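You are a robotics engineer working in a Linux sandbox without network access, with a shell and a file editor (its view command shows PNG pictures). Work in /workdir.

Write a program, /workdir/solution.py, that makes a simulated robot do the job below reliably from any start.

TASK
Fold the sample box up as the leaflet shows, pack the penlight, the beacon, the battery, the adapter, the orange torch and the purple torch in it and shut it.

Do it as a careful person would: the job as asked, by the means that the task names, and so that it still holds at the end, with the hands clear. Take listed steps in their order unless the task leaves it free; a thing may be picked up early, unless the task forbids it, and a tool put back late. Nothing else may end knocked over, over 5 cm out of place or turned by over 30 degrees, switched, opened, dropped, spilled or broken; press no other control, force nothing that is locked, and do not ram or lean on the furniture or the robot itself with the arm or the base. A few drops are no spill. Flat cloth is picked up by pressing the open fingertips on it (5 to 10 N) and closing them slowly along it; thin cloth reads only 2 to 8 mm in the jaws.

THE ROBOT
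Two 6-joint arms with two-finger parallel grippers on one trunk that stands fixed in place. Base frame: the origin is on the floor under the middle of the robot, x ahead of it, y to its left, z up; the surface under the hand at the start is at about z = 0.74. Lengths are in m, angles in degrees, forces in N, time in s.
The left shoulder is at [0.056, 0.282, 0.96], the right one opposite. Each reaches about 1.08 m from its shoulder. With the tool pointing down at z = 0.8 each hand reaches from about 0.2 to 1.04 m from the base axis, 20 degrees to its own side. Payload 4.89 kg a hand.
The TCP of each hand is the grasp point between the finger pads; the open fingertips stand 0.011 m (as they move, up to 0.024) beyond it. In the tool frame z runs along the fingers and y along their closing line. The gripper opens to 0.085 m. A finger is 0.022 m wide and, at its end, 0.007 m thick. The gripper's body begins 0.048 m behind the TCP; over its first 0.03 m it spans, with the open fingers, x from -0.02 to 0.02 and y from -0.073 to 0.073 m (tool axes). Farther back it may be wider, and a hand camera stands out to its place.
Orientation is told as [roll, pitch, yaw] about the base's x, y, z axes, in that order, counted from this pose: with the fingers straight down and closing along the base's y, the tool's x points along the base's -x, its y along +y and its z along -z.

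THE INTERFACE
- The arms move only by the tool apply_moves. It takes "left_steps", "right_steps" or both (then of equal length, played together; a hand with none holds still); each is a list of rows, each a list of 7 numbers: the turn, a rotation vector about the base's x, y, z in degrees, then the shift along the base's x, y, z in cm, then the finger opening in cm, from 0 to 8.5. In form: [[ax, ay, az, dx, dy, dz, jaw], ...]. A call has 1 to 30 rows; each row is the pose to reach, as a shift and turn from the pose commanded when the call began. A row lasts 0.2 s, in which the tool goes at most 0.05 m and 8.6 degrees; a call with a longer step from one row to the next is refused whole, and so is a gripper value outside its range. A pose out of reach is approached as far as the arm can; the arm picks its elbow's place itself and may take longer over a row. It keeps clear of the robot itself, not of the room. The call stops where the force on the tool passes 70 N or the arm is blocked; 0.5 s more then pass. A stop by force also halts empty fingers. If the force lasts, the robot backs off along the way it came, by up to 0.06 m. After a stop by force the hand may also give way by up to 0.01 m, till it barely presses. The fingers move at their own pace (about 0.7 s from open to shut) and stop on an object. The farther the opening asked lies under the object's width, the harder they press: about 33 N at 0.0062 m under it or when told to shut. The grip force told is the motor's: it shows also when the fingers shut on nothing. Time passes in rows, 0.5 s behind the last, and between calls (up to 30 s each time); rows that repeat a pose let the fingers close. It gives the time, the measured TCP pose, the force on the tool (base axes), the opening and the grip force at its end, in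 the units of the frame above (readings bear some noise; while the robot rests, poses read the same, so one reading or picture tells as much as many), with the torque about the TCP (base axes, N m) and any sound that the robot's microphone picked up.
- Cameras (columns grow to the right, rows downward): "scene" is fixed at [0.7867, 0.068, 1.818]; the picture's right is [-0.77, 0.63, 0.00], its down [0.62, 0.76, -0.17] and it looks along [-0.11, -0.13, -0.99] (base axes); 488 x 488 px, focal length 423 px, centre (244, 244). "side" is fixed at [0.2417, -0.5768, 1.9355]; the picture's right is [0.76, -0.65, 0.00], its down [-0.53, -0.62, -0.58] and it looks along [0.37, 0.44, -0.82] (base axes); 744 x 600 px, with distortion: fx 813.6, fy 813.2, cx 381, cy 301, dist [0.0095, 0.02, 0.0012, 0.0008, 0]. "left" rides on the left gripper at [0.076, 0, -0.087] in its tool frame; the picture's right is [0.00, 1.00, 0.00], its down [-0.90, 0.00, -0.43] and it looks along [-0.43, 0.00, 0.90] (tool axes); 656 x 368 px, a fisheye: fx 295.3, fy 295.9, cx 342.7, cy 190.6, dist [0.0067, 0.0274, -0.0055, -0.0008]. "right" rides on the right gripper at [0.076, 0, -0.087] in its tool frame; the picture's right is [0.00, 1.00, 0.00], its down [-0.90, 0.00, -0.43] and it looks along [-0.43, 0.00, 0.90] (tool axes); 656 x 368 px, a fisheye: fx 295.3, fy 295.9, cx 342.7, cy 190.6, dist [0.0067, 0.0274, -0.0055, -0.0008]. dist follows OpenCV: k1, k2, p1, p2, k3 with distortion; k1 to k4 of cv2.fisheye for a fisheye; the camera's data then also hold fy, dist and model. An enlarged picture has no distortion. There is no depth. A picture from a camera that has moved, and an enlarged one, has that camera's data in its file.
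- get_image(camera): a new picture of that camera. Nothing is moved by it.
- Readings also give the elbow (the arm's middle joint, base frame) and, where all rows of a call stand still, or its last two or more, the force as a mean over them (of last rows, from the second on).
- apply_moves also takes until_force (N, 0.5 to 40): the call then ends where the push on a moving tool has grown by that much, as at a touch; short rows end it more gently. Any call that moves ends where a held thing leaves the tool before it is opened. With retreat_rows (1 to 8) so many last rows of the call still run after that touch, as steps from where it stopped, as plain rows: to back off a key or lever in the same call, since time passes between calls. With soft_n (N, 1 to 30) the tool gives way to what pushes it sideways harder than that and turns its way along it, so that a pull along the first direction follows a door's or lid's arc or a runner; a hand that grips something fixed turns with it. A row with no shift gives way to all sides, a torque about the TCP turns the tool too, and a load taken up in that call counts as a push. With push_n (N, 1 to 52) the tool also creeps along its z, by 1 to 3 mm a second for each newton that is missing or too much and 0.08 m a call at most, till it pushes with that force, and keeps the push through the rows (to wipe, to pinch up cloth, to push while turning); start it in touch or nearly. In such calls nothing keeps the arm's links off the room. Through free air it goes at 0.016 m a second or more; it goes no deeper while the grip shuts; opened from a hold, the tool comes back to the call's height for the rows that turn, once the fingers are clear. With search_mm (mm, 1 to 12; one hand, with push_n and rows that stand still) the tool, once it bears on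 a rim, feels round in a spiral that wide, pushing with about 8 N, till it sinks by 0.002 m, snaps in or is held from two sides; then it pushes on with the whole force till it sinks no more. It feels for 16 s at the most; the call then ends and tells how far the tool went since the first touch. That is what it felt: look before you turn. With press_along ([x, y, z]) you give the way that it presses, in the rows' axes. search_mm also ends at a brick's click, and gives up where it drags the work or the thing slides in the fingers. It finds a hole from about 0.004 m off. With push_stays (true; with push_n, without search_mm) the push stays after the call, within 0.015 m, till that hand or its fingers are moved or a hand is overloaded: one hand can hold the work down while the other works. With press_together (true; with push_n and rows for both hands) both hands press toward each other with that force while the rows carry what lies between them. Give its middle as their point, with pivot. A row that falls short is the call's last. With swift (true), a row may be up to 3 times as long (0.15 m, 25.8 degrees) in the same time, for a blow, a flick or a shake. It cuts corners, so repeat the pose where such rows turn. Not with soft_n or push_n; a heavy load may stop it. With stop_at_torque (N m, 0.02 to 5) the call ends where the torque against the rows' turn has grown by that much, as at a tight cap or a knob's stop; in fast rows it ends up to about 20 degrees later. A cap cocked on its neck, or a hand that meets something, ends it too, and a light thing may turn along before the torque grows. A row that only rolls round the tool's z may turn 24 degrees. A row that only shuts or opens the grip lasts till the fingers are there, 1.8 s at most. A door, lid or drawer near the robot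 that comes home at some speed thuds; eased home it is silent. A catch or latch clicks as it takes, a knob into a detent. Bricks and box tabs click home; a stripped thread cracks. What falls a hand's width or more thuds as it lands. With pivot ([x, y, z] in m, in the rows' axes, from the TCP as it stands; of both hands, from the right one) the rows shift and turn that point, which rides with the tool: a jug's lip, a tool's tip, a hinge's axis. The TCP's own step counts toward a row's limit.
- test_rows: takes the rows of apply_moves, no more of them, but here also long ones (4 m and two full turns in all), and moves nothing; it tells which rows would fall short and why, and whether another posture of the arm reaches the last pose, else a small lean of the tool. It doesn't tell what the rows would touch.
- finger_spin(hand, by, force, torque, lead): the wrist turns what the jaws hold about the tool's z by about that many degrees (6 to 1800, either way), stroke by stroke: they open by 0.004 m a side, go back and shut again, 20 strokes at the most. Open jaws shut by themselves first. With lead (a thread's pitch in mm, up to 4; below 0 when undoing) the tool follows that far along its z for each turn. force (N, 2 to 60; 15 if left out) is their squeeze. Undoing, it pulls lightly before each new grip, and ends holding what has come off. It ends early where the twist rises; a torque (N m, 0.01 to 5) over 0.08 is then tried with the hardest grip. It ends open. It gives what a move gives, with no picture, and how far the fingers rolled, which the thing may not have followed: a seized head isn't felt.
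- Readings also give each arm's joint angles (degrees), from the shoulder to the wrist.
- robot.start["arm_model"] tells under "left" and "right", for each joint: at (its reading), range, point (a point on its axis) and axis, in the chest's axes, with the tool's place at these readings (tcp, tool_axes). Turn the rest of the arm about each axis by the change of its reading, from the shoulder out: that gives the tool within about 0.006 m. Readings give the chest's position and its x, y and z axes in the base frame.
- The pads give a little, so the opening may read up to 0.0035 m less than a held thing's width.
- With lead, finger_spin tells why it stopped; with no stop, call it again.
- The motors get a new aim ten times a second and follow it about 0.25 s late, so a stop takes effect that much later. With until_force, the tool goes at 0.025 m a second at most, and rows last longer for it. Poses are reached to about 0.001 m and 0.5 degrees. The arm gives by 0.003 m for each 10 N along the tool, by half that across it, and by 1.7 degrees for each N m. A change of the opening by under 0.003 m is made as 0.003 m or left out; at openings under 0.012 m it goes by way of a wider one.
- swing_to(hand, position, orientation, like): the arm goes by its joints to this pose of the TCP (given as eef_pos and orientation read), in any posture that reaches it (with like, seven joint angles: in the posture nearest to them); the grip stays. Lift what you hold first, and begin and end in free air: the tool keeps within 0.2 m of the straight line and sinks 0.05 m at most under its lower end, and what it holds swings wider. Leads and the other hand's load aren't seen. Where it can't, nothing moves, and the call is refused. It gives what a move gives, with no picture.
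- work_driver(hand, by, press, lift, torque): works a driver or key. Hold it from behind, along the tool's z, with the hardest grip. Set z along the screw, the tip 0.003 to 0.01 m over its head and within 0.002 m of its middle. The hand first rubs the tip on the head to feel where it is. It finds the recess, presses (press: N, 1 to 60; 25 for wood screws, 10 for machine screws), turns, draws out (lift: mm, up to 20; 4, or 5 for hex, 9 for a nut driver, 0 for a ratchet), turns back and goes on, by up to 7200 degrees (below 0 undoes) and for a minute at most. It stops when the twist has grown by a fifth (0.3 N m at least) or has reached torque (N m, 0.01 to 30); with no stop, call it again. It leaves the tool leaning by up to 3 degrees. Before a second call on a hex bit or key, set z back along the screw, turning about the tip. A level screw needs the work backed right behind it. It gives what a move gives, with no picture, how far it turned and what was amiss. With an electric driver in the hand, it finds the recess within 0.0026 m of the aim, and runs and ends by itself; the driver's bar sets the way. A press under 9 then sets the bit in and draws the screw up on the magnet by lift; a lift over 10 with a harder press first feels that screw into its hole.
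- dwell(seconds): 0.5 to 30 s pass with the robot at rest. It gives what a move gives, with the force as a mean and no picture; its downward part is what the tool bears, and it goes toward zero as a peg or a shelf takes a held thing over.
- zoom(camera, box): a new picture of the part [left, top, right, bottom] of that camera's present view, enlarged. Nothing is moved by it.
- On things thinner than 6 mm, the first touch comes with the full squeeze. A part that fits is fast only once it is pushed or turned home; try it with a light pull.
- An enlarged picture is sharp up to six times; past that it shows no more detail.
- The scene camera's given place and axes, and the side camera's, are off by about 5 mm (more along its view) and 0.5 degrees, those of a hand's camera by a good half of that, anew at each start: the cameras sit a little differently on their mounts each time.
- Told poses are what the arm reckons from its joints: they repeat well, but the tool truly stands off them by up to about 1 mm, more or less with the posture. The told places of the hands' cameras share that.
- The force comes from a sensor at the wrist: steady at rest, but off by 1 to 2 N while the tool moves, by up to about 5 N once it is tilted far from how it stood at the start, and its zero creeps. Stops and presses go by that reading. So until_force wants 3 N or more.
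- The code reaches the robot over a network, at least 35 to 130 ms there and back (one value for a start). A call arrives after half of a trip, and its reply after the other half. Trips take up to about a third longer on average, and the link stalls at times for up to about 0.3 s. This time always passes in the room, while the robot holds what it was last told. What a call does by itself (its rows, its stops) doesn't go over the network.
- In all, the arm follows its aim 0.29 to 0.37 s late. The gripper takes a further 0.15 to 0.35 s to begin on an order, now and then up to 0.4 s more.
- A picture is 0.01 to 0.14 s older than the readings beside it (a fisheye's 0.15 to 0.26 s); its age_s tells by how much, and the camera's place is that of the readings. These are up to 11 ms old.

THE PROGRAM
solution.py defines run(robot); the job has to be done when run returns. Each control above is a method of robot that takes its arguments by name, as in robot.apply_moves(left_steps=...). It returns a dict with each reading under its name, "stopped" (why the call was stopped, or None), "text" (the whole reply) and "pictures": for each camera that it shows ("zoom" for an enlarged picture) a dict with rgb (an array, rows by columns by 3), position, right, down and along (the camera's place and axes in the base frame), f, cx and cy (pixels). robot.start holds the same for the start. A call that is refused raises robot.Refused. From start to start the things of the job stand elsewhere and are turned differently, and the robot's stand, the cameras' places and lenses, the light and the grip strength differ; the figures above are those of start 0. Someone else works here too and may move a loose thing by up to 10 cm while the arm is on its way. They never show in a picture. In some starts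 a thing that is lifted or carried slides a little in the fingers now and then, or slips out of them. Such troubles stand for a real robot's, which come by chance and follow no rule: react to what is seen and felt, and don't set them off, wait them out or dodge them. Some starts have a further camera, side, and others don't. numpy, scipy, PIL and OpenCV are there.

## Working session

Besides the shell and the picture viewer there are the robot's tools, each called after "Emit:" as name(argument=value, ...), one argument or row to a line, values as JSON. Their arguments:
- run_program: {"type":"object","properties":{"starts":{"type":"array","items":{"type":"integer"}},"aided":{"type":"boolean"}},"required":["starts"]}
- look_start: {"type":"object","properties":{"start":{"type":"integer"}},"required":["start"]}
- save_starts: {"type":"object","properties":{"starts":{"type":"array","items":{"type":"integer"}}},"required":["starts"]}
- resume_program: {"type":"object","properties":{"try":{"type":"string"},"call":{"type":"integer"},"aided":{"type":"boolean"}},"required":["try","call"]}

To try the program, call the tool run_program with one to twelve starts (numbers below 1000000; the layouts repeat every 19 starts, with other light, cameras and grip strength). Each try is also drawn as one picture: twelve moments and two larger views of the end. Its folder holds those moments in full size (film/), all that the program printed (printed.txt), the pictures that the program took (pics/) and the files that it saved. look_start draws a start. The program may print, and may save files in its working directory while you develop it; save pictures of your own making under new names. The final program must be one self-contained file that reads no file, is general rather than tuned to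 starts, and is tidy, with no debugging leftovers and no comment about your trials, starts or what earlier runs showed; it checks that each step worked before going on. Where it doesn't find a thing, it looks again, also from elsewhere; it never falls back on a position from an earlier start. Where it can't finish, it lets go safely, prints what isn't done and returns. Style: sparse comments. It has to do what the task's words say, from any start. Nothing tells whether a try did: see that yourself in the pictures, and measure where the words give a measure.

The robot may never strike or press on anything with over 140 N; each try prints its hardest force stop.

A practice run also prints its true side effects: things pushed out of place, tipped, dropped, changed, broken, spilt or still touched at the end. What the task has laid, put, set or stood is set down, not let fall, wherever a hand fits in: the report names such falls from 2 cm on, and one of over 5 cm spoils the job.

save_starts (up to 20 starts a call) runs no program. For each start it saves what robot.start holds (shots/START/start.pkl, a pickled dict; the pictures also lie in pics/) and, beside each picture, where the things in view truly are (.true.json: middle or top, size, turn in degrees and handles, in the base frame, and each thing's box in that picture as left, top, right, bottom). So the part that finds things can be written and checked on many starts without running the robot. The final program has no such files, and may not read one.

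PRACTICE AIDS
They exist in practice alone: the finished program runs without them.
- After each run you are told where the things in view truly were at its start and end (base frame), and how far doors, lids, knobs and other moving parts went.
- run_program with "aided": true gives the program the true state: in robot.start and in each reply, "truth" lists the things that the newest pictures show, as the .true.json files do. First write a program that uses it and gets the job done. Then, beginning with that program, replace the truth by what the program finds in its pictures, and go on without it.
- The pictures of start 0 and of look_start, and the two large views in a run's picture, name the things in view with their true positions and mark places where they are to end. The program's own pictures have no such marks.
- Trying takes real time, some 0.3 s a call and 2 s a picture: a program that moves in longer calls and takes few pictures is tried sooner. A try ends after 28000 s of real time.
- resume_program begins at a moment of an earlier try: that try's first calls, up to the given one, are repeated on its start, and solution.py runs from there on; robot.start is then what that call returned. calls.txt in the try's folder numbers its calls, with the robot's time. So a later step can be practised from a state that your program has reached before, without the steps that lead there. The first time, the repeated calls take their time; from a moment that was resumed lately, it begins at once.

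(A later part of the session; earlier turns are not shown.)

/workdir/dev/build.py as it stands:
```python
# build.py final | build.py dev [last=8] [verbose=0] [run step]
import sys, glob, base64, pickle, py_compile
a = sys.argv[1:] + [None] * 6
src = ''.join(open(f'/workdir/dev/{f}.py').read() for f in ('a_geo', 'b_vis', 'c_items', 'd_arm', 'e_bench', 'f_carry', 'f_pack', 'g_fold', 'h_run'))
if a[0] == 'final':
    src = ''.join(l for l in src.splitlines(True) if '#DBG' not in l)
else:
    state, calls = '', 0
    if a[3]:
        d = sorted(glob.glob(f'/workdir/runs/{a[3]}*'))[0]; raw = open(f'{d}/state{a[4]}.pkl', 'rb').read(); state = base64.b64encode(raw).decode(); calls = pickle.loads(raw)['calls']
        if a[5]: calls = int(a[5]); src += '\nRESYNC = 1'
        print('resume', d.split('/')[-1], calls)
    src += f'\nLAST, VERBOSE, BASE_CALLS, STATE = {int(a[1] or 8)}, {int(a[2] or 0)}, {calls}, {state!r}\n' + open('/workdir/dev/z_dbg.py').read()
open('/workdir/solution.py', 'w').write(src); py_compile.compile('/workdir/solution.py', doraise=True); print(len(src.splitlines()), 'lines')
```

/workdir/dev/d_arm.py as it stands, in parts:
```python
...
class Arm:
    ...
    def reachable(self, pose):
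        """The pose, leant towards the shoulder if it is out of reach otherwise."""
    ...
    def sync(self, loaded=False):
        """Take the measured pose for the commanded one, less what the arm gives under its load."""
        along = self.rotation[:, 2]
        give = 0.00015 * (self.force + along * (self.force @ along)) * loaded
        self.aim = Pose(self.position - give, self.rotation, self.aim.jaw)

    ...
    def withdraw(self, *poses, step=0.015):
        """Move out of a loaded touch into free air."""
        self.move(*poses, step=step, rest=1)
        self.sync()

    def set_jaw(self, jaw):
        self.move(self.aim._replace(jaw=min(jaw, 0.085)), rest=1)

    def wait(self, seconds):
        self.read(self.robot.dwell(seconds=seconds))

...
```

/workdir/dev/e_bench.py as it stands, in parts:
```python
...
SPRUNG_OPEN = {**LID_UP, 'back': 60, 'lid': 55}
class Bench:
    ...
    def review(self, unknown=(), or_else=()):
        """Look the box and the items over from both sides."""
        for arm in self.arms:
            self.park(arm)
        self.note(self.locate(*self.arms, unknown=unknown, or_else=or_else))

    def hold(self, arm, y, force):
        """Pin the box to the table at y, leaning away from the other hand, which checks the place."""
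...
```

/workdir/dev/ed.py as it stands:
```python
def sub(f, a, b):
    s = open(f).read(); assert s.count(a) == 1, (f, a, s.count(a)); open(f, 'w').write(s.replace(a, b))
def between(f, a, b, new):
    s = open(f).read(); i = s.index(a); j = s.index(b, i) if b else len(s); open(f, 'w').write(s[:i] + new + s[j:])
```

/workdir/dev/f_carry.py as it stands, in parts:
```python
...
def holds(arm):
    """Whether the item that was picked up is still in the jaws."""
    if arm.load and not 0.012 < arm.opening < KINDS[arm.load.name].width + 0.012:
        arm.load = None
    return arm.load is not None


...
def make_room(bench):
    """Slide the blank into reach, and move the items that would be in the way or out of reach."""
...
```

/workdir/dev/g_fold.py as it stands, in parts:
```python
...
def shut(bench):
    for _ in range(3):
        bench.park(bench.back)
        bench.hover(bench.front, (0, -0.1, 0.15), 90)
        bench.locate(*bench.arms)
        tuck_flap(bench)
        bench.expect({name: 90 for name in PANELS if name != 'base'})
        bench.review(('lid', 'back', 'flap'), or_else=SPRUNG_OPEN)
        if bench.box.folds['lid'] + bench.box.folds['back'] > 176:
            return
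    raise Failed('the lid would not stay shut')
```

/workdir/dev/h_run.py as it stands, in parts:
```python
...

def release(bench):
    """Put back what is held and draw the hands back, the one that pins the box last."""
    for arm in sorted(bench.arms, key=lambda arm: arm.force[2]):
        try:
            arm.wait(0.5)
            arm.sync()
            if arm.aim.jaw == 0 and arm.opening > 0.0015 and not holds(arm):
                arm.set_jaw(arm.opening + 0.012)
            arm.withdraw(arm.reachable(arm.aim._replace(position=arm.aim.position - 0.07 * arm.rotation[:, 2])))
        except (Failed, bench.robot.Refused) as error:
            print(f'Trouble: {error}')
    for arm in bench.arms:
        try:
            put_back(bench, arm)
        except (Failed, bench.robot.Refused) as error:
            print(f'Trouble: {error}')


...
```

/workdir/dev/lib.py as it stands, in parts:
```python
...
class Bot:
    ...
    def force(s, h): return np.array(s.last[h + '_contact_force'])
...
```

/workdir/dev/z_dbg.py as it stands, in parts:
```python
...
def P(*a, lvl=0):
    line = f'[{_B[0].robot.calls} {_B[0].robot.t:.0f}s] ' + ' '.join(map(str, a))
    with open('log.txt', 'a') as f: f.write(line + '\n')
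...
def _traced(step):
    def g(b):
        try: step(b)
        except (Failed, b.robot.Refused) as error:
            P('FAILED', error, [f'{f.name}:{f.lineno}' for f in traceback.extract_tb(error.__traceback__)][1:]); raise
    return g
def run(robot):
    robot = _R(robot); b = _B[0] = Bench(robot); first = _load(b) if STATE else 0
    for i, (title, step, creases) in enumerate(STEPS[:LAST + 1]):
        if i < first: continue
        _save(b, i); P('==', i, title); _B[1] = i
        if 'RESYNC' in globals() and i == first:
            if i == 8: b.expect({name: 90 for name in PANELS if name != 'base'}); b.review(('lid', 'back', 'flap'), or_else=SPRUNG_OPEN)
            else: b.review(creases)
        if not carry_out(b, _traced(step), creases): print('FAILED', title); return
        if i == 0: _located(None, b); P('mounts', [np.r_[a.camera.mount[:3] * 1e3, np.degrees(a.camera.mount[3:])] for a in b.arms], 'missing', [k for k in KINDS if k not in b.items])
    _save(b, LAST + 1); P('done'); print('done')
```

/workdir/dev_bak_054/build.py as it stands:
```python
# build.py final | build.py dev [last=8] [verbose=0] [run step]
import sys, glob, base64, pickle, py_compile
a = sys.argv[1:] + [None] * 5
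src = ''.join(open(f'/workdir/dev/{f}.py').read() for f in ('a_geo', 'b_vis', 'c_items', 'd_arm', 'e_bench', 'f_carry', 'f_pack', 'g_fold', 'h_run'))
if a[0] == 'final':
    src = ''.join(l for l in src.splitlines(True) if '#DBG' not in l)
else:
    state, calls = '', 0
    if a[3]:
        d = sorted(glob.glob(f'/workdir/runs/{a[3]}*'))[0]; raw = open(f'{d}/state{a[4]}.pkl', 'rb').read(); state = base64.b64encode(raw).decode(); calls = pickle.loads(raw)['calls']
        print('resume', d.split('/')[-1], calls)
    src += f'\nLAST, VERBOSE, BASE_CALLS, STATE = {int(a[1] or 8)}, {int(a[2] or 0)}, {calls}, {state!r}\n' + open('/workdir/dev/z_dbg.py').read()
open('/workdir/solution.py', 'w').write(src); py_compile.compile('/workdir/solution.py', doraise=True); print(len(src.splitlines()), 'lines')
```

Emit:
resume_program(
  try="050_start3",
  call=417,
  aided=true,
)

```text
start 3: the program ran to its end; ended at 898 s after 60 calls; force stops 0; side effects: none; picture: runs/056_start3/film.png
truly, at the start (base frame, m): sample box middle [0.706, -0.067, 0.741], turned 10.0 degrees; penlight middle [0.785, 0.412, 0.749], turned -69.0 degrees; sample box inside top [0.706, -0.066, 0.743], turned 10.0 degrees; beacon middle [0.911, 0.068, 0.753], turned 17.0 degrees; battery middle [0.951, 0.232, 0.748], turned -19.0 degrees; adapter middle [0.958, -0.056, 0.751], turned 109.0 degrees; torch middle [0.641, -0.299, 0.751], turned -34.0 degrees; torch middle [0.847, -0.324, 0.751], turned 33.0 degrees; sample box left front ear middle [0.617, -0.202, 0.741], turned to -0.0 degrees (shut 90.0, open 0.0); sample box inner wall middle [0.735, -0.237, 0.741], turned to 0.0 degrees (shut 90.0, open 0.0); sample box wall top middle [0.731, -0.209, 0.741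], turned to -0.0 degrees (shut 90.0, open 0.0); sample box front wall middle [0.726, -0.182, 0.741], turned to -0.0 degrees (shut 90.0, open 0.0); sample box lid flap middle [0.648, 0.261, 0.741], turned to 0.0 degrees (shut 90.0, open 0.0); sample box left side middle [0.596, -0.087, 0.741], turned to 0.0 degrees (shut 90.0, open 0.0); sample box lid middle [0.667, 0.156, 0.741], turned to 0.0 degrees (shut 90.0, open 0.0); sample box right lid wing middle [0.766, 0.177, 0.741], turned to 0.0 degrees (shut 90.0, open 0.0)
truly, at the end (base frame, m): sample box middle [0.713, -0.055, 0.741], turned 10.0 degrees; penlight middle [0.698, 0.011, 0.752], turned 9.0 degrees; sample box inside top [0.713, -0.053, 0.743], turned 10.0 degrees; beacon middle [0.733, -0.108, 0.756], turned -64.0 degrees; battery middle [0.761, -0.067, 0.751], turned 9.0 degrees; adapter middle [0.688, -0.084, 0.754], turned 9.0 degrees; torch middle [0.67, -0.037, 0.754], turned 10.0 degrees; torch middle [0.744, -0.028, 0.754], turned 13.0 degrees; sample box wall top middle [0.728, -0.142, 0.791], turned to 88.3 degrees (shut 90.0, open 0.0); sample box front wall middle [0.729, -0.145, 0.766], turned to 89.4 degrees (shut 90.0, open 0.0); sample box left front ear middle [0.672, -0.152, 0.766], turned to 89.6 degrees (shut 90.0, open 0.0); sample box inner wall middle [0.727, -0.138, 0.767], turned to 90.9 degrees (shut 90.0, open 0.0); sample box lid flap middle [0.727, -0.134, 0.77], turned to 86.9 degrees (shut 90.0, open 0.0); sample box lid middle [0.712, -0.048, 0.79], turned to 92.7 degrees (shut 90.0, open 0.0); sample box left side middle [0.628, -0.069, 0.766], turned to 89.9 degrees (shut 90.0, open 0.0); sample box left lid wing middle [0.632, -0.065, 0.771], turned to 90.6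 degrees (shut 90.0, open 0.0)
truly, parts that move: sample box left front ear turns from 90 (shut) to 0 (open) degrees: -0 at the start, -0 to 90.4 on the way, 89.6 at the end; sample box inner wall turns from 90 (shut) to 0 (open) degrees: 0 at the start, 0 to 92.1 on the way, 90.9 at the end; sample box wall top turns from 90 (shut) to 0 (open) degrees: -0 at the start, -0 to 88.3 on the way, 88.3 at the end; sample box front wall turns from 90 (shut) to 0 (open) degrees: -0 at the start, -0 to 90.5 on the way, 89.4 at the end; sample box lid flap turns from 90 (shut) to 0 (open) degrees: 0 at the start, 0 to 98.9 on the way, 86.9 at the end; sample box left side turns from 90 (shut) to 0 (open) degrees: 0 at the start, 0 to 90 on the way, 89.9 at the end; sample box lid turns from 90 (shut) to 0 (open) degrees: 0 at the start, -0.4 to 92.7 on the way, 92.7 at the end; sample box right lid wing turns from 90 (shut) to 0 (open) degrees: 0 at the start, 0 to 92.3 on the way, 91.6 at the end
done
```

```bash
cd /workdir/dev; python3 lg.py last 8 8 | cut -c1-220
```

```text
##### 056_start3
[417 832s] == 8
[421 835s] locate [710.9 -51. 10. ] err [0. 1.] m297 c13 top=90/87 inner=90/92 back=56 lid=49/54 flap=0/38 nw=93/91 fw=96
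[422 839s] r 14 tip [0.1 -100.4 150.2] f [-0.1 -0.4 -0.4]
[426 841s] locate [710.3 -51.4 9.7] err [-0.6 0.8] m246 c13 flap=0/38 fw=99/92
[427 843s] r 4 tip [0.4 -90.3 123. ] f [-0.5 -0.5 -0.5] fs=90 flap=38 front=89 inner=92 nfe=90 ns=90 nw=91 top=87 y=-1
[429 845s] r 4 tip [-0.6 -80.9 68.7] f [-0.2 -1. 0. ] fw=92
[431 846s] r 5 tip [-0.2 -80.8 59.5] f [0.6 -0.9 0.4] until_force
[432 848s] r 5 tip [-0.2 -80.8 59. ] f [-3.2 0.1 13.6] push push_stays
[433 852s] l 14 tip [-0.3 162.5 32.6] f [1.1 -0.3 -0.8] o [-3.7 0.2 14.7]
[434 854s] l 9 tip [-0.3 67.6 67.5] f [0.3 0.4 -0.1] o [-1.6 -3.5 14.3]
[435 858s] r 12 tip [-1.1 -142. 71. ] f [0.4 -0.1 -1. ]
[436 860s] l 4 tip [-0.3 39.7 76.1] f [0.5 1.2 -0.3] back=85 inner=91 lid=72 top=88 y=-4
[438 861s] l 2 tip [0. 31. 73.3] f [1.1 0.3 0.5] back=86 lid=76
[440 863s] r 4 tip [0.1 -120.8 73.1] f [0. -2.8 -0.8] flap=42
[442 864s] r 4 tip [0.5 -111.8 58.7] f [-0.3 -3. -0.6] flap=66
[444 866s] r 12 tip [0.4 -108.5 57.7] f [0.2 -4.1 -0.4]
[444 866s] l 12 tip [0. 31.6 74.2] f [0.1 4.2 6.1] flap=70
[446 867s] r 12 tip [0. -104.7 57.4] f [0.3 -4.3 -0.8]
[446 867s] l 12 tip [-0.1 30.3 72.3] f [0.2 3.7 6.9] flap=78 lid=77
[448 868s] r 12 tip [-0.3 -101. 56.3] f [0.4 -3.8 -2.9]
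[448 868s] l 12 tip [-0.3 29.8 70.4] f [0.3 3.3 6.4] flap=85 lid=78
[450 869s] r 12 tip [0.2 -97.8 57.2] f [0.4 -4.9 -0.6]
[450 869s] l 12 tip [-0.3 29.3 67.5] f [0.6 2.8 5.1] flap=88 lid=80
[452 871s] r 12 tip [0.6 -94.7 56.7] f [-0.5 -4.8 -0.3]
[452 871s] l 12 tip [-0.1 28.9 65.7] f [0.6 1.8 4.7] flap=92 lid=82
[454 872s] r 12 tip [0.1 -91.2 55.5] f [-0.3 -4.5 -0.4]
[454 872s] l 12 tip [-0.1 28.4 65. ] f [0.4 3.1 6.5] flap=98
[456 873s] l 3 tip [-0.2 27.7 62.2] f [-0.3 3.3 9.1] back=87 flap=99 lid=85
[458 875s] r 5 tip [0.1 -141.2 86.9] f [0. 0. -0.9]
[459 876s] l 2 tip [-0. 26.5 55.8] f [1.1 -1. 3.4] fbe=89 flap=88 lid=91 nbe=89
[461 879s] r 8 tip [0.2 -65.6 78.2] f [0.3 -0.7 -0.2]
[462 880s] r 4 tip [0.2 -65.6 70.2] f [-0.1 -0.9 -0.6] lid=92
[464 882s] r 4 tip [0.2 -65.7 62.5] f [0. -0.4 -0.4] flap=87
[466 884s] r 4 tip [0.2 -65.8 55. ] f [0.4 -0.6 -0.3] lid=93
[468 885s] r 2 tip [0.2 -65.8 54.9] f [0.4 -0.8 -0.7]
[470 887s] l 6 tip [-0.3 26.7 114.4] f [0.7 -0.1 -0.3]
[471 889s] r 5 tip [-0.1 -65.7 114.7] f [0.6 -0.5 -1.3]
[472 892s] l 14 tip [-19.4 399.7 240.1] f [0.9 -1. 0.5]
[473 896s] r 14 tip [-19.5 -300.5 180.2] f [0.4 -0.3 -0.3]
[477 898s] locate [712.6 -54.9 9.9] err [-0.4 0.2] m530 c0 back=86 lid=101/93 flap=90/87
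[477 898s] done
```

```bash
cd /workdir/dev; python3 - <<'E'
from ed import *
sub('g_fold.py', "bench.review(('lid', 'back', 'flap'), or_else=SPRUNG_OPEN)", "bench.review(('lid', 'back'), or_else=SPRUNG_OPEN)")
sub('z_dbg.py', "b.review(('lid', 'back', 'flap'), or_else=SPRUNG_OPEN)", "b.review(('lid', 'back'), or_else=SPRUNG_OPEN)")
sub('z_dbg.py', "except (Failed, b.robot.Refused) as error:\n            P('FAILED', error,", "except Exception as error:\n            P('FAILED', repr(error) if not isinstance(error, Failed) else error,")
between('h_run.py', 'def release(', 'def run(', '''def succeeds(action, *arguments):
    try:
        action(*arguments)
    except Exception as error:
        print(f'Trouble: {error}')
        return False
    return True


def draw_back(arm):
    arm.wait(0.5)
    arm.sync()
    if arm.aim.jaw == 0 and arm.opening > 0.0015 and not holds(arm):
        arm.set_jaw(arm.opening + 0.012)
    arm.withdraw(arm.reachable(arm.aim._replace(position=arm.aim.position - 0.07 * arm.rotation[:, 2])))


def release(bench):
    """Draw the hands back, the one that pins the box last, and put back what they hold."""
    for arm in sorted(bench.arms, key=lambda arm: arm.force[2]):
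        succeeds(draw_back, arm)
    for arm in bench.arms:
        succeeds(put_back, bench, arm)


def start_afresh(bench, creases):
    if bench.leaflet:
        bench.review(creases)
        if bench.box.folds.get('back', 0) < 15:
            make_room(bench)


def carry_out(bench, step, creases):
    """Do a step, starting it afresh after trouble; True if it got done."""
    for attempt in range(3):
        if (not attempt or succeeds(start_afresh, bench, creases)) and succeeds(step, bench):
            return True
        release(bench)
    return False


''')
E
python3 build.py dev 8 1
```

```text
1579 lines
```

Emit:
run_program(
  starts=[19,20,21,22,23,24,25,26,27,28,29,30],
  aided=true,
)

```text
start 19: the program ran to its end; ended at 926 s after 465 calls; force stops 0; side effects: none; picture: runs/057_start19/film.png
truly, at the start (base frame, m): sample box middle [0.8, -0.042, 0.741], turned 7.0 degrees; penlight middle [0.579, 0.196, 0.749], turned -118.0 degrees; sample box inside top [0.8, -0.04, 0.743], turned 7.0 degrees; beacon middle [0.918, 0.212, 0.753], turned 97.0 degrees; battery middle [0.7, 0.375, 0.748], turned -42.0 degrees; adapter middle [0.718, -0.4, 0.751], turned -104.0 degrees; torch middle [0.652, -0.242, 0.751], turned -15.0 degrees; torch middle [0.754, -0.304, 0.751], turned -12.0 degrees; sample box left lid wing middle [0.674, 0.176, 0.741], turned to 0.0 degrees (shut 90.0, open 0.0); sample box lid middle [0.774, 0.184, 0.741], turned to 0.0 degrees (shut 90.0, open 0.0); sample box left back ear middle [0.677, 0.061, 0.741], turned to 0.0 degrees (shut 90.0, open 0.0); sample box lid flap middle [0.762, 0.29, 0.741], turned to 0.0 degrees (shut 90.0, open 0.0); sample box left front ear middle [0.704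, -0.171, 0.741], turned to -0.0 degrees (shut 90.0, open 0.0); sample box inner wall middle [0.82, -0.212, 0.741], turned to -0.0 degrees (shut 90.0, open 0.0); sample box wall top middle [0.817, -0.185, 0.741], turned to -0.0 degrees (shut 90.0, open 0.0); sample box back wall middle [0.787, 0.074, 0.741], turned to -0.0 degrees (shut 90.0, open 0.0)
truly, at the end (base frame, m): sample box middle [0.75, -0.086, 0.741], turned 6.0 degrees; penlight middle [0.742, -0.022, 0.752], turned -173.0 degrees; sample box inside top [0.749, -0.084, 0.743], turned 6.0 degrees; beacon middle [0.766, -0.137, 0.756], turned 12.0 degrees; battery middle [0.797, -0.1, 0.751], turned 4.0 degrees; adapter middle [0.707, -0.113, 0.754], turned -176.0 degrees; torch middle [0.708, -0.065, 0.754], turned 8.0 degrees; torch middle [0.781, -0.059, 0.754], turned 9.0 degrees; sample box wall top middle [0.759, -0.174, 0.791], turned to 87.6 degrees (shut 90.0, open 0.0); sample box front wall middle [0.759, -0.178, 0.766], turned to 89.4 degrees (shut 90.0, open 0.0); sample box left front ear middle [0.702, -0.18, 0.766], turned to 89.6 degrees (shut 90.0, open 0.0); sample box inner wall middle [0.758, -0.17, 0.767], turned to 91.5 degrees (shut 90.0, open 0.0); sample box lid flap middle [0.758, -0.166, 0.769], turned to 86.6 degrees (shut 90.0, open 0.0); sample box right front ear middle [0.816, -0.168, 0.766], turned to 89.6 degrees (shut 90.0, open 0.0); short cell middle [0.795, -0.6, 0.748], turned 10.0 degrees; white gear middle [0.715, -0.635, 0.746], turned -90.0 degrees
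truly, parts that move: sample box left lid wing turns from 90 (shut) to 0 (open) degrees: 0 at the start, 0 to 154 on the way, 91.8 at the end; sample box lid turns from 90 (shut) to 0 (open) degrees: 0 at the start, -0.3 to 93.1 on the way, 93.1 at the end; sample box left back ear turns from 90 (shut) to 0 (open) degrees: 0 at the start, -72.3 to 158.1 on the way, 94.1 at the end; sample box lid flap turns from 90 (shut) to 0 (open) degrees: 0 at the start, 0 to 99.8 on the way, 86.6 at the end; sample box left front ear turns from 90 (shut) to 0 (open) degrees: -0 at the start, -72.3 to 146.3 on the way, 89.6 at the end; sample box inner wall turns from 90 (shut) to 0 (open) degrees: -0 at the start, -0 to 106.6 on the way, 91.5 at the end; sample box wall top turns from 90 (shut) to 0 (open) degrees: -0 at the start, -0 to 97.4 on the way, 87.6 at the end; sample box back wall turns from 90 (shut) to 0 (open) degrees: -0 at the start, -0.2 to 90.6 on the way, 87.5 at the end
done

start 20: the program ran to its end; ended at 946 s after 465 calls; force stops 0; side effects: none; picture: runs/057_start20/film.png
truly, at the start (base frame, m): sample box middle [0.62, -0.182, 0.741], turned -5.0 degrees; penlight middle [0.651, 0.302, 0.749], turned -40.0 degrees; sample box inside top [0.62, -0.18, 0.743], turned -5.0 degrees; beacon middle [0.884, 0.322, 0.753], turned 3.0 degrees; battery middle [0.758, 0.243, 0.748], turned -129.0 degrees; adapter middle [0.814, -0.505, 0.751], turned -67.0 degrees; torch middle [0.543, -0.462, 0.751], turned -17.0 degrees; torch middle [0.645, -0.481, 0.751], turned -20.0 degrees; sample box left lid wing middle [0.539, 0.056, 0.741], turned to 0.0 degrees (shut 90.0, open 0.0); sample box lid flap middle [0.648, 0.15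, 0.741], turned to 0.0 degrees (shut 90.0, open 0.0); sample box lid middle [0.639, 0.044, 0.741], turned to 0.0 degrees (shut 90.0, open 0.0); sample box inner wall middle [0.606, -0.353, 0.741], turned to 0.0 degrees (shut 90.0, open 0.0); sample box wall top middle [0.608, -0.326, 0.741], turned to -0.0 degrees (shut 90.0, open 0.0); sample box front wall middle [0.61, -0.298, 0.741], turned to -0.0 degrees (shut 90.0, open 0.0); sample box right front ear middle [0.721, -0.309, 0.741], turned to -0.0 degrees (shut 90.0, open 0.0); sample box left back ear middle [0.519, -0.057, 0.741], turned to 0.0 degrees (shut 90.0, open 0.0)
truly, at the end (base frame, m): sample box middle [0.628, -0.185, 0.741], turned -5.0 degrees; penlight middle [0.631, -0.117, 0.752], turned -5.0 degrees; sample box inside top [0.628, -0.183, 0.743], turned -5.0 degrees; beacon middle [0.635, -0.237, 0.756], turned -91.0 degrees; battery middle [0.666, -0.204, 0.756], turned 175.0 degrees; adapter middle [0.579, -0.201, 0.754], turned 174.0 degrees; torch middle [0.59, -0.156, 0.754], turned -1.0 degrees; torch middle [0.664, -0.164, 0.754], turned 0.0 degrees; sample box wall top middle [0.62, -0.273, 0.791], turned to 88.8 degrees (shut 90.0, open 0.0); sample box front wall middle [0.62, -0.276, 0.766], turned to 89.4 degrees (shut 90.0, open 0.0); sample box left front ear middle [0.563, -0.268, 0.766], turned to 89.6 degrees (shut 90.0, open 0.0); sample box inner wall middle [0.621, -0.269, 0.767], turned to 90.4 degrees (shut 90.0, open 0.0); sample box lid flap middle [0.621, -0.265, 0.769], turned to 86.6 degrees (shut 90.0, open 0.0); sample box right front ear middle [0.677, -0.277, 0.766], turned to 89.6 degrees (shut 90.0, open 0.0); sample box lid middle [0.628, -0.178, 0.79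], turned to 93.1 degrees (shut 90.0, open 0.0); sample box left side middle [0.541, -0.177, 0.766], turned to 89.9 degrees (shut 90.0, open 0.0)
truly, parts that move: sample box left lid wing turns from 90 (shut) to 0 (open) degrees: 0 at the start, 0 to 153.6 on the way, 91.5 at the end; sample box lid flap turns from 90 (shut) to 0 (open) degrees: 0 at the start, 0 to 103.9 on the way, 86.6 at the end; sample box lid turns from 90 (shut) to 0 (open) degrees: 0 at the start, -0.3 to 93.1 on the way, 93.1 at the end; sample box inner wall turns from 90 (shut) to 0 (open) degrees: 0 at the start, 0 to 105.7 on the way, 90.4 at the end; sample box wall top turns from 90 (shut) to 0 (open) degrees: -0 at the start, -0 to 97.4 on the way, 88.8 at the end; sample box front wall turns from 90 (shut) to 0 (open) degrees: -0 at the start, -0 to 90.4 on the way, 89.4 at the end; sample box right front ear turns from 90 (shut) to 0 (open) degrees: -0 at the start, -72 to 142.6 on the way, 89.6 at the end; sample box left back ear turns from 90 (shut) to 0 (open) degrees: 0 at the start, -72.6 to 158.1 on the way, 94 at the end
done

start 21: the program ran to its end; ended at 777 s after 384 calls; force stops 0; side effects: none; picture: runs/057_start21/film.png
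truly, at the start (base frame, m): sample box middle [0.577, -0.089, 0.741], turned -21.0 degrees; penlight middle [0.596, 0.398, 0.749], turned 59.0 degrees; sample box inside top [0.577, -0.088, 0.743], turned -21.0 degrees; beacon middle [0.724, 0.368, 0.753], turned -82.0 degrees; battery middle [0.499, 0.234, 0.748], turned 46.0 degrees; adapter middle [0.728, -0.255, 0.751], turned -49.0 degrees; torch middle [0.488, -0.338, 0.751], turned -5.0 degrees; torch middle [0.753, -0.341, 0.751], turned -34.0 degrees; sample box inner wall middle [0.516, -0.25, 0.741], turned to 0.0 degrees (shut 90.0, open 0.0); sample box wall top middle [0.525, -0.224, 0.741], turned to -0.0 degrees (shut 90.0, open 0.0); sample box front wall middle [0.535, -0.198, 0.741], turned to -0.0 degrees (shut 90.0, open 0.0); sample box right front ear middle [0.639, -0.239, 0.741], turned to -0.0 degrees (shut 90.0, open 0.0); sample box left front ear middle [0.431, -0.159, 0.741], turned to -0.0 degrees (shut 90.0, open 0.0); sample box left lid wing middle [0.565, 0.162, 0.741], turned to 0.0 degrees (shut 90.0, open 0.0); sample box right side middle [0.681, -0.129, 0.741], turned to 0.0 degrees (shut 90.0, open 0.0); sample box lid flap middle [0.696, 0.223, 0.741], turned to 0.0 degrees (shut 90.0, open 0.0)
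truly, at the end (base frame, m): sample box middle [0.58, -0.09, 0.741], turned -21.0 degrees; penlight middle [0.604, -0.026, 0.752], turned -22.0 degrees; sample box inside top [0.581, -0.088, 0.743], turned -21.0 degrees; beacon middle [0.571, -0.142, 0.756], turned 169.0 degrees; battery middle [0.618, -0.123, 0.751], turned -22.0 degrees; adapter middle [0.546, -0.1, 0.754], turned -23.0 degrees; torch middle [0.551, -0.052, 0.754], turned -19.0 degrees; torch middle [0.621, -0.079, 0.754], turned -17.0 degrees; sample box wall top middle [0.549, -0.173, 0.791], turned to 88.2 degrees (shut 90.0, open 0.0); sample box front wall middle [0.547, -0.176, 0.766], turned to 89.4 degrees (shut 90.0, open 0.0); sample box left front ear middle [0.495, -0.152, 0.766], turned to 89.6 degrees (shut 90.0, open 0.0); sample box inner wall middle [0.55, -0.169, 0.767], turned to 91.0 degrees (shut 90.0, open 0.0); sample box lid flap middle [0.551, -0.165, 0.769], turned to 86.7 degrees (shut 90.0, open 0.0); sample box right front ear middle [0.602, -0.193, 0.766], turned to 89.6 degrees (shut 90.0, open 0.0); sample box lid middle [0.583, -0.083, 0.79], turned to 93.0 degrees (shut 90.0, open 0.0); sample box left side middle [0.499, -0.059, 0.766], turned to 90.0 degrees (shut 90.0, open 0.0)
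truly, parts that move: sample box inner wall turns from 90 (shut) to 0 (open) degrees: 0 at the start, 0 to 106.9 on the way, 91 at the end; sample box wall top turns from 90 (shut) to 0 (open) degrees: -0 at the start, -0 to 97.4 on the way, 88.2 at the end; sample box front wall turns from 90 (shut) to 0 (open) degrees: -0 at the start, -0 to 90.5 on the way, 89.4 at the end; sample box right front ear turns from 90 (shut) to 0 (open) degrees: -0 at the start, -71.7 to 146.2 on the way, 89.6 at the end; sample box left front ear turns from 90 (shut) to 0 (open) degrees: -0 at the start, -73.6 to 148.2 on the way, 89.6 at the end; sample box left lid wing turns from 90 (shut) to 0 (open) degrees: 0 at the start, 0 to 153.4 on the way, 91.4 at the end; sample box right side turns from 90 (shut) to 0 (open) degrees: 0 at the start, 0 to 158.7 on the way, 89.9 at the end; sample box lid flap turns from 90 (shut) to 0 (open) degrees: 0 at the start, 0 to 103.8 on the way, 86.7 at the end
done

start 22: the program ran to its end; ended at 932 s after 469 calls; force stops 1, the hardest at 70 N; side effects: none; picture: runs/057_start22/film.png
truly, at the start (base frame, m): sample box middle [0.706, -0.067, 0.741], turned 10.0 degrees; penlight middle [0.785, 0.412, 0.749], turned -69.0 degrees; sample box inside top [0.706, -0.066, 0.743], turned 10.0 degrees; beacon middle [0.911, 0.068, 0.753], turned 17.0 degrees; battery middle [0.951, 0.232, 0.748], turned -19.0 degrees; adapter middle [0.958, -0.056, 0.751], turned 109.0 degrees; torch middle [0.641, -0.299, 0.751], turned -34.0 degrees; torch middle [0.847, -0.324, 0.751], turned 33.0 degrees; sample box left front ear middle [0.617, -0.202, 0.741], turned to -0.0 degrees (shut 90.0, open 0.0); sample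 box left lid wing middle [0.566, 0.142, 0.741], turned to 0.0 degrees (shut 90.0, open 0.0); sample box lid flap middle [0.648, 0.261, 0.741], turned to 0.0 degrees (shut 90.0, open 0.0); sample box inner wall middle [0.735, -0.237, 0.741], turned to 0.0 degrees (shut 90.0, open 0.0); sample box wall top middle [0.731, -0.209, 0.741], turned to -0.0 degrees (shut 90.0, open 0.0); sample box front wall middle [0.726, -0.182, 0.741], turned to -0.0 degrees (shut 90.0, open 0.0); sample box lid middle [0.667, 0.156, 0.741], turned to 0.0 degrees (shut 90.0, open 0.0); sample box left side middle [0.596, -0.087, 0.741], turned to 0.0 degrees (shut 90.0, open 0.0)
truly, at the end (base frame, m): sample box middle [0.717, -0.066, 0.741], turned 11.0 degrees; penlight middle [0.702, -0.001, 0.752], turned 10.0 degrees; sample box inside top [0.717, -0.064, 0.743], turned 11.0 degrees; beacon middle [0.737, -0.116, 0.756], turned -63.0 degrees; battery middle [0.767, -0.075, 0.751], turned 10.0 degrees; adapter middle [0.696, -0.092, 0.754], turned 8.0 degrees; torch middle [0.673, -0.05, 0.754], turned 14.0 degrees; torch middle [0.746, -0.036, 0.754], turned 12.0 degrees; sample box wall top middle [0.734, -0.153, 0.791], turned to 87.7 degrees (shut 90.0, open 0.0); sample box front wall middle [0.734, -0.156, 0.766], turned to 89.4 degrees (shut 90.0, open 0.0); sample box left front ear middle [0.677, -0.163, 0.766], turned to 89.6 degrees (shut 90.0, open 0.0); sample box inner wall middle [0.733, -0.149, 0.767], turned to 91.4 degrees (shut 90.0, open 0.0); sample box lid flap middle [0.732, -0.145, 0.77], turned to 87.0 degrees (shut 90.0, open 0.0); sample box right front ear middle [0.79, -0.142, 0.766], turned to 89.6 degrees (shut 90.0, open 0.0); sample box lid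 middle [0.716, -0.059, 0.79], turned to 92.6 degrees (shut 90.0, open 0.0); short cell middle [0.795, -0.65, 0.748], turned 10.0 degrees
truly, parts that move: sample box left front ear turns from 90 (shut) to 0 (open) degrees: -0 at the start, -71.7 to 148 on the way, 89.6 at the end; sample box left lid wing turns from 90 (shut) to 0 (open) degrees: 0 at the start, 0 to 151.7 on the way, 90.3 at the end; sample box lid flap turns from 90 (shut) to 0 (open) degrees: 0 at the start, 0 to 105.6 on the way, 87 at the end; sample box inner wall turns from 90 (shut) to 0 (open) degrees: 0 at the start, 0 to 104.5 on the way, 91.4 at the end; sample box wall top turns from 90 (shut) to 0 (open) degrees: -0 at the start, -0.1 to 97.3 on the way, 87.7 at the end; sample box front wall turns from 90 (shut) to 0 (open) degrees: -0 at the start, -0 to 90.4 on the way, 89.4 at the end; sample box lid turns from 90 (shut) to 0 (open) degrees: 0 at the start, -0.4 to 92.6 on the way, 92.6 at the end; sample box left side turns from 90 (shut) to 0 (open) degrees: 0 at the start, 0 to 158.7 on the way, 90 at the end
Trouble: the right arm stopped: stopped in row 3 (left hand): the force on the tool passed its limit at 70 N (the readings are from after the stop); the commanded pose is now the measured one
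done

start 23: the program ran to its end; ended at 843 s after 424 calls; force stops 0; side effects: none; picture: runs/057_start23/film.png
truly, at the start (base frame, m): sample box middle [0.643, -0.09, 0.741], turned 13.0 degrees; penlight middle [0.774, 0.275, 0.749], turned -144.0 degrees; sample box inside top [0.643, -0.089, 0.743], turned 13.0 degrees; beacon middle [0.793, 0.175, 0.753], turned 6.0 degrees; battery middle [1.008, 0.333, 0.748], turned 150.0 degrees; adapter middle [0.692, -0.411, 0.751], turned -34.0 degrees; torch middle [0.584, -0.33, 0.751], turned -22.0 degrees; torch middle [0.784, -0.342, 0.751], turned -26.0 degrees; sample box left front ear middle [0.562, -0.23, 0.741], turned to -0.0 degrees (shut 90.0, open 0.0); sample box right lid wing middle [0.689, 0.157, 0.741], turned to 0.0 degrees (shut 90.0, open 0.0); sample box lid flap middle [0.566, 0.234, 0.741], turned to 0.0 degrees (shut 90.0, open 0.0); sample box inner wall middle [0.682, -0.257, 0.741], turned to 0.0 degrees (shut 90.0, open 0.0); sample box wall top middle [0.676, -0.231, 0.741], turned to -0.0 degrees (shut 90.0, open 0.0); sample box front wall middle [0.67, -0.204, 0.741], turned to -0.0 degrees (shut 90.0, open 0.0); sample box lid middle [0.591, 0.131, 0.741], turned to 0.0 degrees (shut 90.0, open 0.0); sample box left side middle [0.535, -0.116, 0.741], turned to 0.0 degrees (shut 90.0, open 0.0)
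truly, at the end (base frame, m): sample box middle [0.647, -0.091, 0.741], turned 13.0 degrees; penlight middle [0.63, -0.029, 0.752], turned -166.0 degrees; sample box inside top [0.647, -0.089, 0.743], turned 13.0 degrees; beacon middle [0.668, -0.14, 0.756], turned -41.0 degrees; battery middle [0.692, -0.099, 0.751], turned -168.0 degrees; adapter middle [0.625, -0.119, 0.754], turned 11.0 degrees; torch middle [0.602, -0.077, 0.754], turned 14.0 degrees; torch middle [0.675, -0.059, 0.754], turned 14.0 degrees; sample box wall top middle [0.667, -0.177, 0.791], turned to 87.4 degrees (shut 90.0, open 0.0); sample box front wall middle [0.667, -0.18, 0.766], turned to 89.4 degrees (shut 90.0, open 0.0); sample box left front ear middle [0.611, -0.19, 0.766], turned to 89.6 degrees (shut 90.0, open 0.0); sample box inner wall middle [0.666, -0.173, 0.767], turned to 91.8 degrees (shut 90.0, open 0.0); sample box lid flap middle [0.665, -0.169, 0.768], turned to 86.5 degrees (shut 90.0, open 0.0); sample box right front ear middle [0.723, -0.164, 0.766], turned to 89.6 degrees (shut 90.0, open 0.0); short cell middle [0.745, -0.65, 0.748], turned 10.0 degrees; sample box lid middle [0.645, -0.084, 0.789], turned to 93.2 degrees (shut 90.0, open 0.0)
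truly, parts that move: sample box left front ear turns from 90 (shut) to 0 (open) degrees: -0 at the start, -73.6 to 146.6 on the way, 89.6 at the end; sample box right lid wing turns from 90 (shut) to 0 (open) degrees: 0 at the start, 0 to 156.7 on the way, 93.4 at the end; sample box lid flap turns from 90 (shut) to 0 (open) degrees: 0 at the start, 0 to 103.3 on the way, 86.5 at the end; sample box inner wall turns from 90 (shut) to 0 (open) degrees: 0 at the start, 0 to 108.6 on the way, 91.8 at the end; sample box wall top turns from 90 (shut) to 0 (open) degrees: -0 at the start, -0 to 97.9 on the way, 87.4 at the end; sample box front wall turns from 90 (shut) to 0 (open) degrees: -0 at the start, -0 to 90.5 on the way, 89.4 at the end; sample box lid turns from 90 (shut) to 0 (open) degrees: 0 at the start, -0.3 to 93.2 on the way, 93.2 at the end; sample box left side turns from 90 (shut) to 0 (open) degrees: 0 at the start, 0 to 159.3 on the way, 89.9 at the end
done

start 24: the program ran to its end; ended at 1034 s after 521 calls; force stops 0; side effects: none; picture: runs/057_start24/film.png
truly, at the start (base frame, m): sample box middle [0.764, -0.169, 0.741], turned -19.0 degrees; penlight middle [0.729, 0.263, 0.749], turned -85.0 degrees; sample box inside top [0.764, -0.167, 0.743], turned -19.0 degrees; beacon middle [0.647, 0.1, 0.753], turned 21.0 degrees; battery middle [0.959, 0.237, 0.748], turned -12.0 degrees; adapter middle [0.975, -0.218, 0.751], turned 65.0 degrees; torch middle [0.648, -0.426, 0.751], turned -24.0 degrees; torch middle [0.889, -0.458, 0.751], turned 33.0 degrees; sample box inner wall middle [0.707, -0.331, 0.741], turned to 0.0 degrees (shut 90.0, open 0.0); sample box wall top middle [0.716, -0.305, 0.741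], turned to -0.0 degrees (shut 90.0, open 0.0); sample box front wall middle [0.725, -0.279, 0.741], turned to -0.0 degrees (shut 90.0, open 0.0); sample box left front ear middle [0.62, -0.243, 0.741], turned to -0.0 degrees (shut 90.0, open 0.0); sample box left back ear middle [0.698, -0.023, 0.741], turned to 0.0 degrees (shut 90.0, open 0.0); sample box left lid wing middle [0.745, 0.082, 0.741], turned to 0.0 degrees (shut 90.0, open 0.0); sample box right front ear middle [0.829, -0.317, 0.741], turned to -0.0 degrees (shut 90.0, open 0.0); sample box left side middle [0.659, -0.132, 0.741], turned to 0.0 degrees (shut 90.0, open 0.0)
truly, at the end (base frame, m): sample box middle [0.723, -0.007, 0.741], turned -22.0 degrees; penlight middle [0.745, 0.056, 0.752], turned -22.0 degrees; sample box inside top [0.724, -0.006, 0.743], turned -22.0 degrees; beacon middle [0.716, -0.058, 0.756], turned -91.0 degrees; battery middle [0.76, -0.041, 0.751], turned -24.0 degrees; adapter middle [0.686, -0.017, 0.754], turned -24.0 degrees; torch middle [0.695, 0.031, 0.754], turned -21.0 degrees; torch middle [0.764, 0.001, 0.754], turned -18.0 degrees; sample box wall top middle [0.69, -0.089, 0.791], turned to 86.8 degrees (shut 90.0, open 0.0); sample box front wall middle [0.689, -0.093, 0.766], turned to 89.4 degrees (shut 90.0, open 0.0); sample box left front ear middle [0.637, -0.068, 0.766], turned to 89.6 degrees (shut 90.0, open 0.0); sample box inner wall middle [0.692, -0.086, 0.767], turned to 92.3 degrees (shut 90.0, open 0.0); sample box lid flap middle [0.693, -0.082, 0.77], turned to 86.9 degrees (shut 90.0, open 0.0); sample box right front ear middle [0.743, -0.11, 0.766], turned to 89.6 degrees (shut 90.0, open 0.0); sample box lid middle [0.726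, -0.001, 0.79], turned to 92.8 degrees (shut 90.0, open 0.0); sample box left side middle [0.643, 0.025, 0.766], turned to 90.0 degrees (shut 90.0, open 0.0)
truly, parts that move: sample box inner wall turns from 90 (shut) to 0 (open) degrees: 0 at the start, 0 to 106.3 on the way, 92.3 at the end; sample box wall top turns from 90 (shut) to 0 (open) degrees: -0 at the start, -0.1 to 98 on the way, 86.8 at the end; sample box front wall turns from 90 (shut) to 0 (open) degrees: -0 at the start, -0 to 90.5 on the way, 89.4 at the end; sample box left front ear turns from 90 (shut) to 0 (open) degrees: -0 at the start, -71 to 146.8 on the way, 89.6 at the end; sample box left back ear turns from 90 (shut) to 0 (open) degrees: 0 at the start, -71 to 157.5 on the way, 93.6 at the end; sample box left lid wing turns from 90 (shut) to 0 (open) degrees: 0 at the start, 0 to 152.9 on the way, 91.1 at the end; sample box right front ear turns from 90 (shut) to 0 (open) degrees: -0 at the start, -72.3 to 146.3 on the way, 89.6 at the end; sample box left side turns from 90 (shut) to 0 (open) degrees: 0 at the start, 0 to 158.5 on the way, 90 at the end
done

start 25: the program ran to its end; ended at 893 s after 430 calls; force stops 0; side effects: none; picture: runs/057_start25/film.png
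truly, at the start (base frame, m): sample box middle [0.719, -0.106, 0.741], turned 24.0 degrees; penlight middle [0.786, 0.272, 0.749], turned 163.0 degrees; sample box inside top [0.718, -0.104, 0.743], turned 24.0 degrees; beacon middle [1.005, 0.156, 0.753], turned -125.0 degrees; battery middle [0.881, 0.093, 0.748], turned 170.0 degrees; adapter middle [0.835, -0.398, 0.751], turned 26.0 degrees; torch middle [0.616, -0.428, 0.751], turned -21.0 degrees; torch middle [0.856, -0.307, 0.751], turned -13.0 degrees; sample box left front ear middle [0.664, -0.258, 0.741], turned to -0.0 degrees (shut 90.0, open 0.0); sample box left side middle [0.617, -0.15, 0.741], turned to 0.0 degrees (shut 90.0, open 0.0); sample box left back ear middle [0.571, -0.044, 0.741], turned to 0.0 degrees (shut 90.0, open 0.0); sample box front wall middle [0.765, -0.212, 0.741], turned to -0.0 degrees (shut 90.0, open 0.0); sample box wall top middle [0.777, -0.238, 0.741], turned to -0.0 degrees (shut 90.0, open 0.0); sample box inner wall middle [0.788, -0.263, 0.741], turned to 0.0 degrees (shut 90.0, open 0.0); sample box back wall middle [0.672, 0.001, 0.741], turned to -0.0 degrees (shut 90.0, open 0.0); sample box left lid wing middle [0.533, 0.065, 0.741], turned to 0.0 degrees (shut 90.0, open 0.0)
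truly, at the end (base frame, m): sample box middle [0.724, -0.103, 0.741], turned 24.0 degrees; penlight middle [0.696, -0.045, 0.752], turned -155.0 degrees; sample box inside top [0.723, -0.102, 0.743], turned 24.0 degrees; beacon middle [0.754, -0.149, 0.756], turned 170.0 degrees; battery middle [0.768, -0.103, 0.751], turned -156.0 degrees; adapter middle [0.706, -0.135, 0.754], turned 22.0 degrees; torch middle [0.676, -0.096, 0.754], turned 24.0 degrees; torch middle [0.746, -0.068, 0.754], turned 27.0 degrees; sample box wall top middle [0.76, -0.184, 0.791], turned to 87.1 degrees (shut 90.0, open 0.0); sample box front wall middle [0.761, -0.187, 0.766], turned to 89.4 degrees (shut 90.0, open 0.0); sample box left front ear middle [0.707, -0.207, 0.766], turned to 89.6 degrees (shut 90.0, open 0.0); sample box inner wall middle [0.758, -0.181, 0.767], turned to 92.0 degrees (shut 90.0, open 0.0); sample box lid flap middle [0.756, -0.177, 0.769], turned to 86.8 degrees (shut 90.0, open 0.0); sample box right front ear middle [0.812, -0.161, 0.766], turned to 89.6 degrees (shut 90.0, open 0.0); leaflet middle [1.028, -0.171, 0.873], turned -89.0 degrees; sample box lid middle [0.721, -0.097, 0.79], turned to 92.8 degrees (shut 90.0, open 0.0)
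truly, parts that move: sample box left front ear turns from 90 (shut) to 0 (open) degrees: -0 at the start, -73.6 to 150.5 on the way, 89.6 at the end; sample box left side turns from 90 (shut) to 0 (open) degrees: 0 at the start, 0 to 159.3 on the way, 90 at the end; sample box left back ear turns from 90 (shut) to 0 (open) degrees: 0 at the start, -73.5 to 160.3 on the way, 95.5 at the end; sample box front wall turns from 90 (shut) to 0 (open) degrees: -0 at the start, -0 to 90.4 on the way, 89.4 at the end; sample box wall top turns from 90 (shut) to 0 (open) degrees: -0 at the start, -0 to 97.4 on the way, 87.1 at the end; sample box inner wall turns from 90 (shut) to 0 (open) degrees: 0 at the start, 0 to 106.3 on the way, 92 at the end; sample box back wall turns from 90 (shut) to 0 (open) degrees: -0 at the start, -0.2 to 90.6 on the way, 87.5 at the end; sample box left lid wing turns from 90 (shut) to 0 (open) degrees: 0 at the start, 0 to 153.9 on the way, 91.7 at the end
done

start 26: the program ran to its end; ended at 878 s after 425 calls; force stops 0; side effects: none; picture: runs/057_start26/film.png
truly, at the start (base frame, m): sample box middle [0.685, -0.038, 0.741], turned 20.0 degrees; penlight middle [0.693, 0.374, 0.749], turned -8.0 degrees; sample box inside top [0.684, -0.037, 0.743], turned 20.0 degrees; beacon middle [0.9, 0.1, 0.753], turned 73.0 degrees; battery middle [0.886, 0.227, 0.748], turned -132.0 degrees; adapter middle [0.68, -0.476, 0.751], turned 5.0 degrees; torch middle [0.671, -0.289, 0.751], turned 12.0 degrees; torch middle [0.799, -0.421, 0.751], turned 37.0 degrees; sample box right lid wing middle [0.7, 0.213, 0.741], turned to 0.0 degrees (shut 90.0, open 0.0); sample box lid middle [0.606, 0.175, 0.741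], turned to -0.0 degrees (shut 90.0, open 0.0); sample box right back ear middle [0.749, 0.109, 0.741], turned to 0.0 degrees (shut 90.0, open 0.0); sample box lid flap middle [0.569, 0.275, 0.741], turned to 0.0 degrees (shut 90.0, open 0.0); sample box back wall middle [0.644, 0.071, 0.741], turned to -0.0 degrees (shut 90.0, open 0.0); sample box left lid wing middle [0.51, 0.143, 0.741], turned to 0.0 degrees (shut 90.0, open 0.0); sample box left front ear middle [0.621, -0.187, 0.741], turned to -0.0 degrees (shut 90.0, open 0.0); sample box inner wall middle [0.744, -0.199, 0.741], turned to 0.0 degrees (shut 90.0, open 0.0)
truly, at the end (base frame, m): sample box middle [0.689, -0.037, 0.741], turned 20.0 degrees; penlight middle [0.663, 0.024, 0.752], turned 22.0 degrees; sample box inside top [0.688, -0.036, 0.743], turned 20.0 degrees; beacon middle [0.715, -0.083, 0.756], turned 4.0 degrees; battery middle [0.734, -0.04, 0.751], turned -161.0 degrees; adapter middle [0.669, -0.068, 0.754], turned 19.0 degrees; torch middle [0.643, -0.03, 0.754], turned 23.0 degrees; torch middle [0.712, -0.003, 0.754], turned 23.0 degrees; sample box wall top middle [0.72, -0.12, 0.791], turned to 86.8 degrees (shut 90.0, open 0.0); sample box front wall middle [0.721, -0.123, 0.766], turned to 89.4 degrees (shut 90.0, open 0.0); sample box left front ear middle [0.666, -0.14, 0.766], turned to 89.6 degrees (shut 90.0, open 0.0); sample box inner wall middle [0.718, -0.117, 0.767], turned to 92.3 degrees (shut 90.0, open 0.0); sample box lid flap middle [0.717, -0.112, 0.769], turned to 86.7 degrees (shut 90.0, open 0.0); sample box right front ear middle [0.773, -0.1, 0.766], turned to 89.6 degrees (shut 90.0, open 0.0); sample box lid middle [0.686, -0.031, 0.79], turned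 to 92.9 degrees (shut 90.0, open 0.0); sample box left lid wing middle [0.613, -0.061, 0.771], turned to 99.6 degrees (shut 90.0, open 0.0)
truly, parts that move: sample box right lid wing turns from 90 (shut) to 0 (open) degrees: 0 at the start, 0 to 155.7 on the way, 92.7 at the end; sample box lid turns from 90 (shut) to 0 (open) degrees: -0 at the start, -0.2 to 92.9 on the way, 92.9 at the end; sample box right back ear turns from 90 (shut) to 0 (open) degrees: 0 at the start, -71.2 to 159.4 on the way, 90.8 at the end; sample box lid flap turns from 90 (shut) to 0 (open) degrees: 0 at the start, 0 to 100.4 on the way, 86.7 at the end; sample box back wall turns from 90 (shut) to 0 (open) degrees: -0 at the start, -0.2 to 90.7 on the way, 87.5 at the end; sample box left lid wing turns from 90 (shut) to 0 (open) degrees: 0 at the start, 0 to 166.3 on the way, 99.6 at the end; sample box left front ear turns from 90 (shut) to 0 (open) degrees: -0 at the start, -75.2 to 145.7 on the way, 89.6 at the end; sample box inner wall turns from 90 (shut) to 0 (open) degrees: 0 at the start, 0 to 104 on the way, 92.3 at the end
done

start 27: the program ran to its end; ended at 808 s after 390 calls; force stops 0; side effects: none; picture: runs/057_start27/film.png
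truly, at the start (base frame, m): sample box middle [0.585, -0.109, 0.741], turned -9.0 degrees; penlight middle [0.843, 0.335, 0.749], turned -44.0 degrees; sample box inside top [0.586, -0.107, 0.743], turned -9.0 degrees; beacon middle [0.501, 0.23, 0.753], turned -64.0 degrees; battery middle [0.491, 0.307, 0.748], turned -140.0 degrees; adapter middle [0.886, -0.319, 0.751], turned -26.0 degrees; torch middle [0.555, -0.437, 0.751], turned 4.0 degrees; torch middle [0.751, -0.27, 0.751], turned -13.0 degrees; sample box right front ear middle [0.676, -0.242, 0.741], turned to -0.0 degrees (shut 90.0, open 0.0); sample box inner wall middle [0.558, -0.278, 0.741], turned to 0.0 degrees (shut 90.0, open 0.0); sample box wall top middle [0.562, -0.251, 0.741], turned to -0.0 degrees (shut 90.0, open 0.0); sample box front wall middle [0.567, -0.223, 0.741], turned to -0.0 degrees (shut 90.0, open 0.0); sample box lid flap middle [0.638, 0.221, 0.741], turned to 0.0 degrees (shut 90.0, open 0.0); sample box right side middle [0.695, -0.126, 0.741], turned to 0.0 degrees (shut 90.0, open 0.0); sample box lid middle [0.621, 0.116, 0.741], turned to 0.0 degrees (shut 90.0, open 0.0); sample box right lid wing middle [0.722, 0.103, 0.741], turned to 0.0 degrees (shut 90.0, open 0.0)
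truly, at the end (base frame, m): sample box middle [0.592, -0.111, 0.741], turned -8.0 degrees; penlight middle [0.599, -0.044, 0.752], turned -9.0 degrees; sample box inside top [0.592, -0.11, 0.743], turned -8.0 degrees; beacon middle [0.595, -0.164, 0.756], turned -132.0 degrees; battery middle [0.63, -0.135, 0.751], turned 170.0 degrees; adapter middle [0.561, -0.129, 0.754], turned -10.0 degrees; torch middle [0.556, -0.082, 0.754], turned -5.0 degrees; torch middle [0.63, -0.094, 0.754], turned -5.0 degrees; sample box wall top middle [0.579, -0.199, 0.791], turned to 88.3 degrees (shut 90.0, open 0.0); sample box front wall middle [0.579, -0.202, 0.766], turned to 89.4 degrees (shut 90.0, open 0.0); sample box left front ear middle [0.523, -0.191, 0.766], turned to 89.6 degrees (shut 90.0, open 0.0); sample box inner wall middle [0.58, -0.195, 0.767], turned to 90.8 degrees (shut 90.0, open 0.0); sample box lid flap middle [0.58, -0.191, 0.767], turned to 86.2 degrees (shut 90.0, open 0.0); sample box right front ear middle [0.636, -0.207, 0.766], turned to 89.6 degrees (shut 90.0, open 0.0); sample box lid middle [0.593, -0.104, 0.789], turned to 93.5 degrees (shut 90.0, open 0.0); sample box left side middle [0.506, -0.099, 0.766], turned to 90.0 degrees (shut 90.0, open 0.0)
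truly, parts that move: sample box right front ear turns from 90 (shut) to 0 (open) degrees: -0 at the start, -73 to 143 on the way, 89.6 at the end; sample box inner wall turns from 90 (shut) to 0 (open) degrees: 0 at the start, 0 to 106 on the way, 90.8 at the end; sample box wall top turns from 90 (shut) to 0 (open) degrees: -0 at the start, -0 to 97.5 on the way, 88.3 at the end; sample box front wall turns from 90 (shut) to 0 (open) degrees: -0 at the start, -0 to 90.4 on the way, 89.4 at the end; sample box lid flap turns from 90 (shut) to 0 (open) degrees: 0 at the start, 0 to 103.7 on the way, 86.2 at the end; sample box right side turns from 90 (shut) to 0 (open) degrees: 0 at the start, 0 to 159.1 on the way, 90 at the end; sample box lid turns from 90 (shut) to 0 (open) degrees: 0 at the start, -0.3 to 93.5 on the way, 93.5 at the end; sample box right lid wing turns from 90 (shut) to 0 (open) degrees: 0 at the start, 0 to 155.8 on the way, 92.9 at the end
done

start 28: the program ran to its end; ended at 897 s after 456 calls; force stops 0; side effects: none; picture: runs/057_start28/film.png
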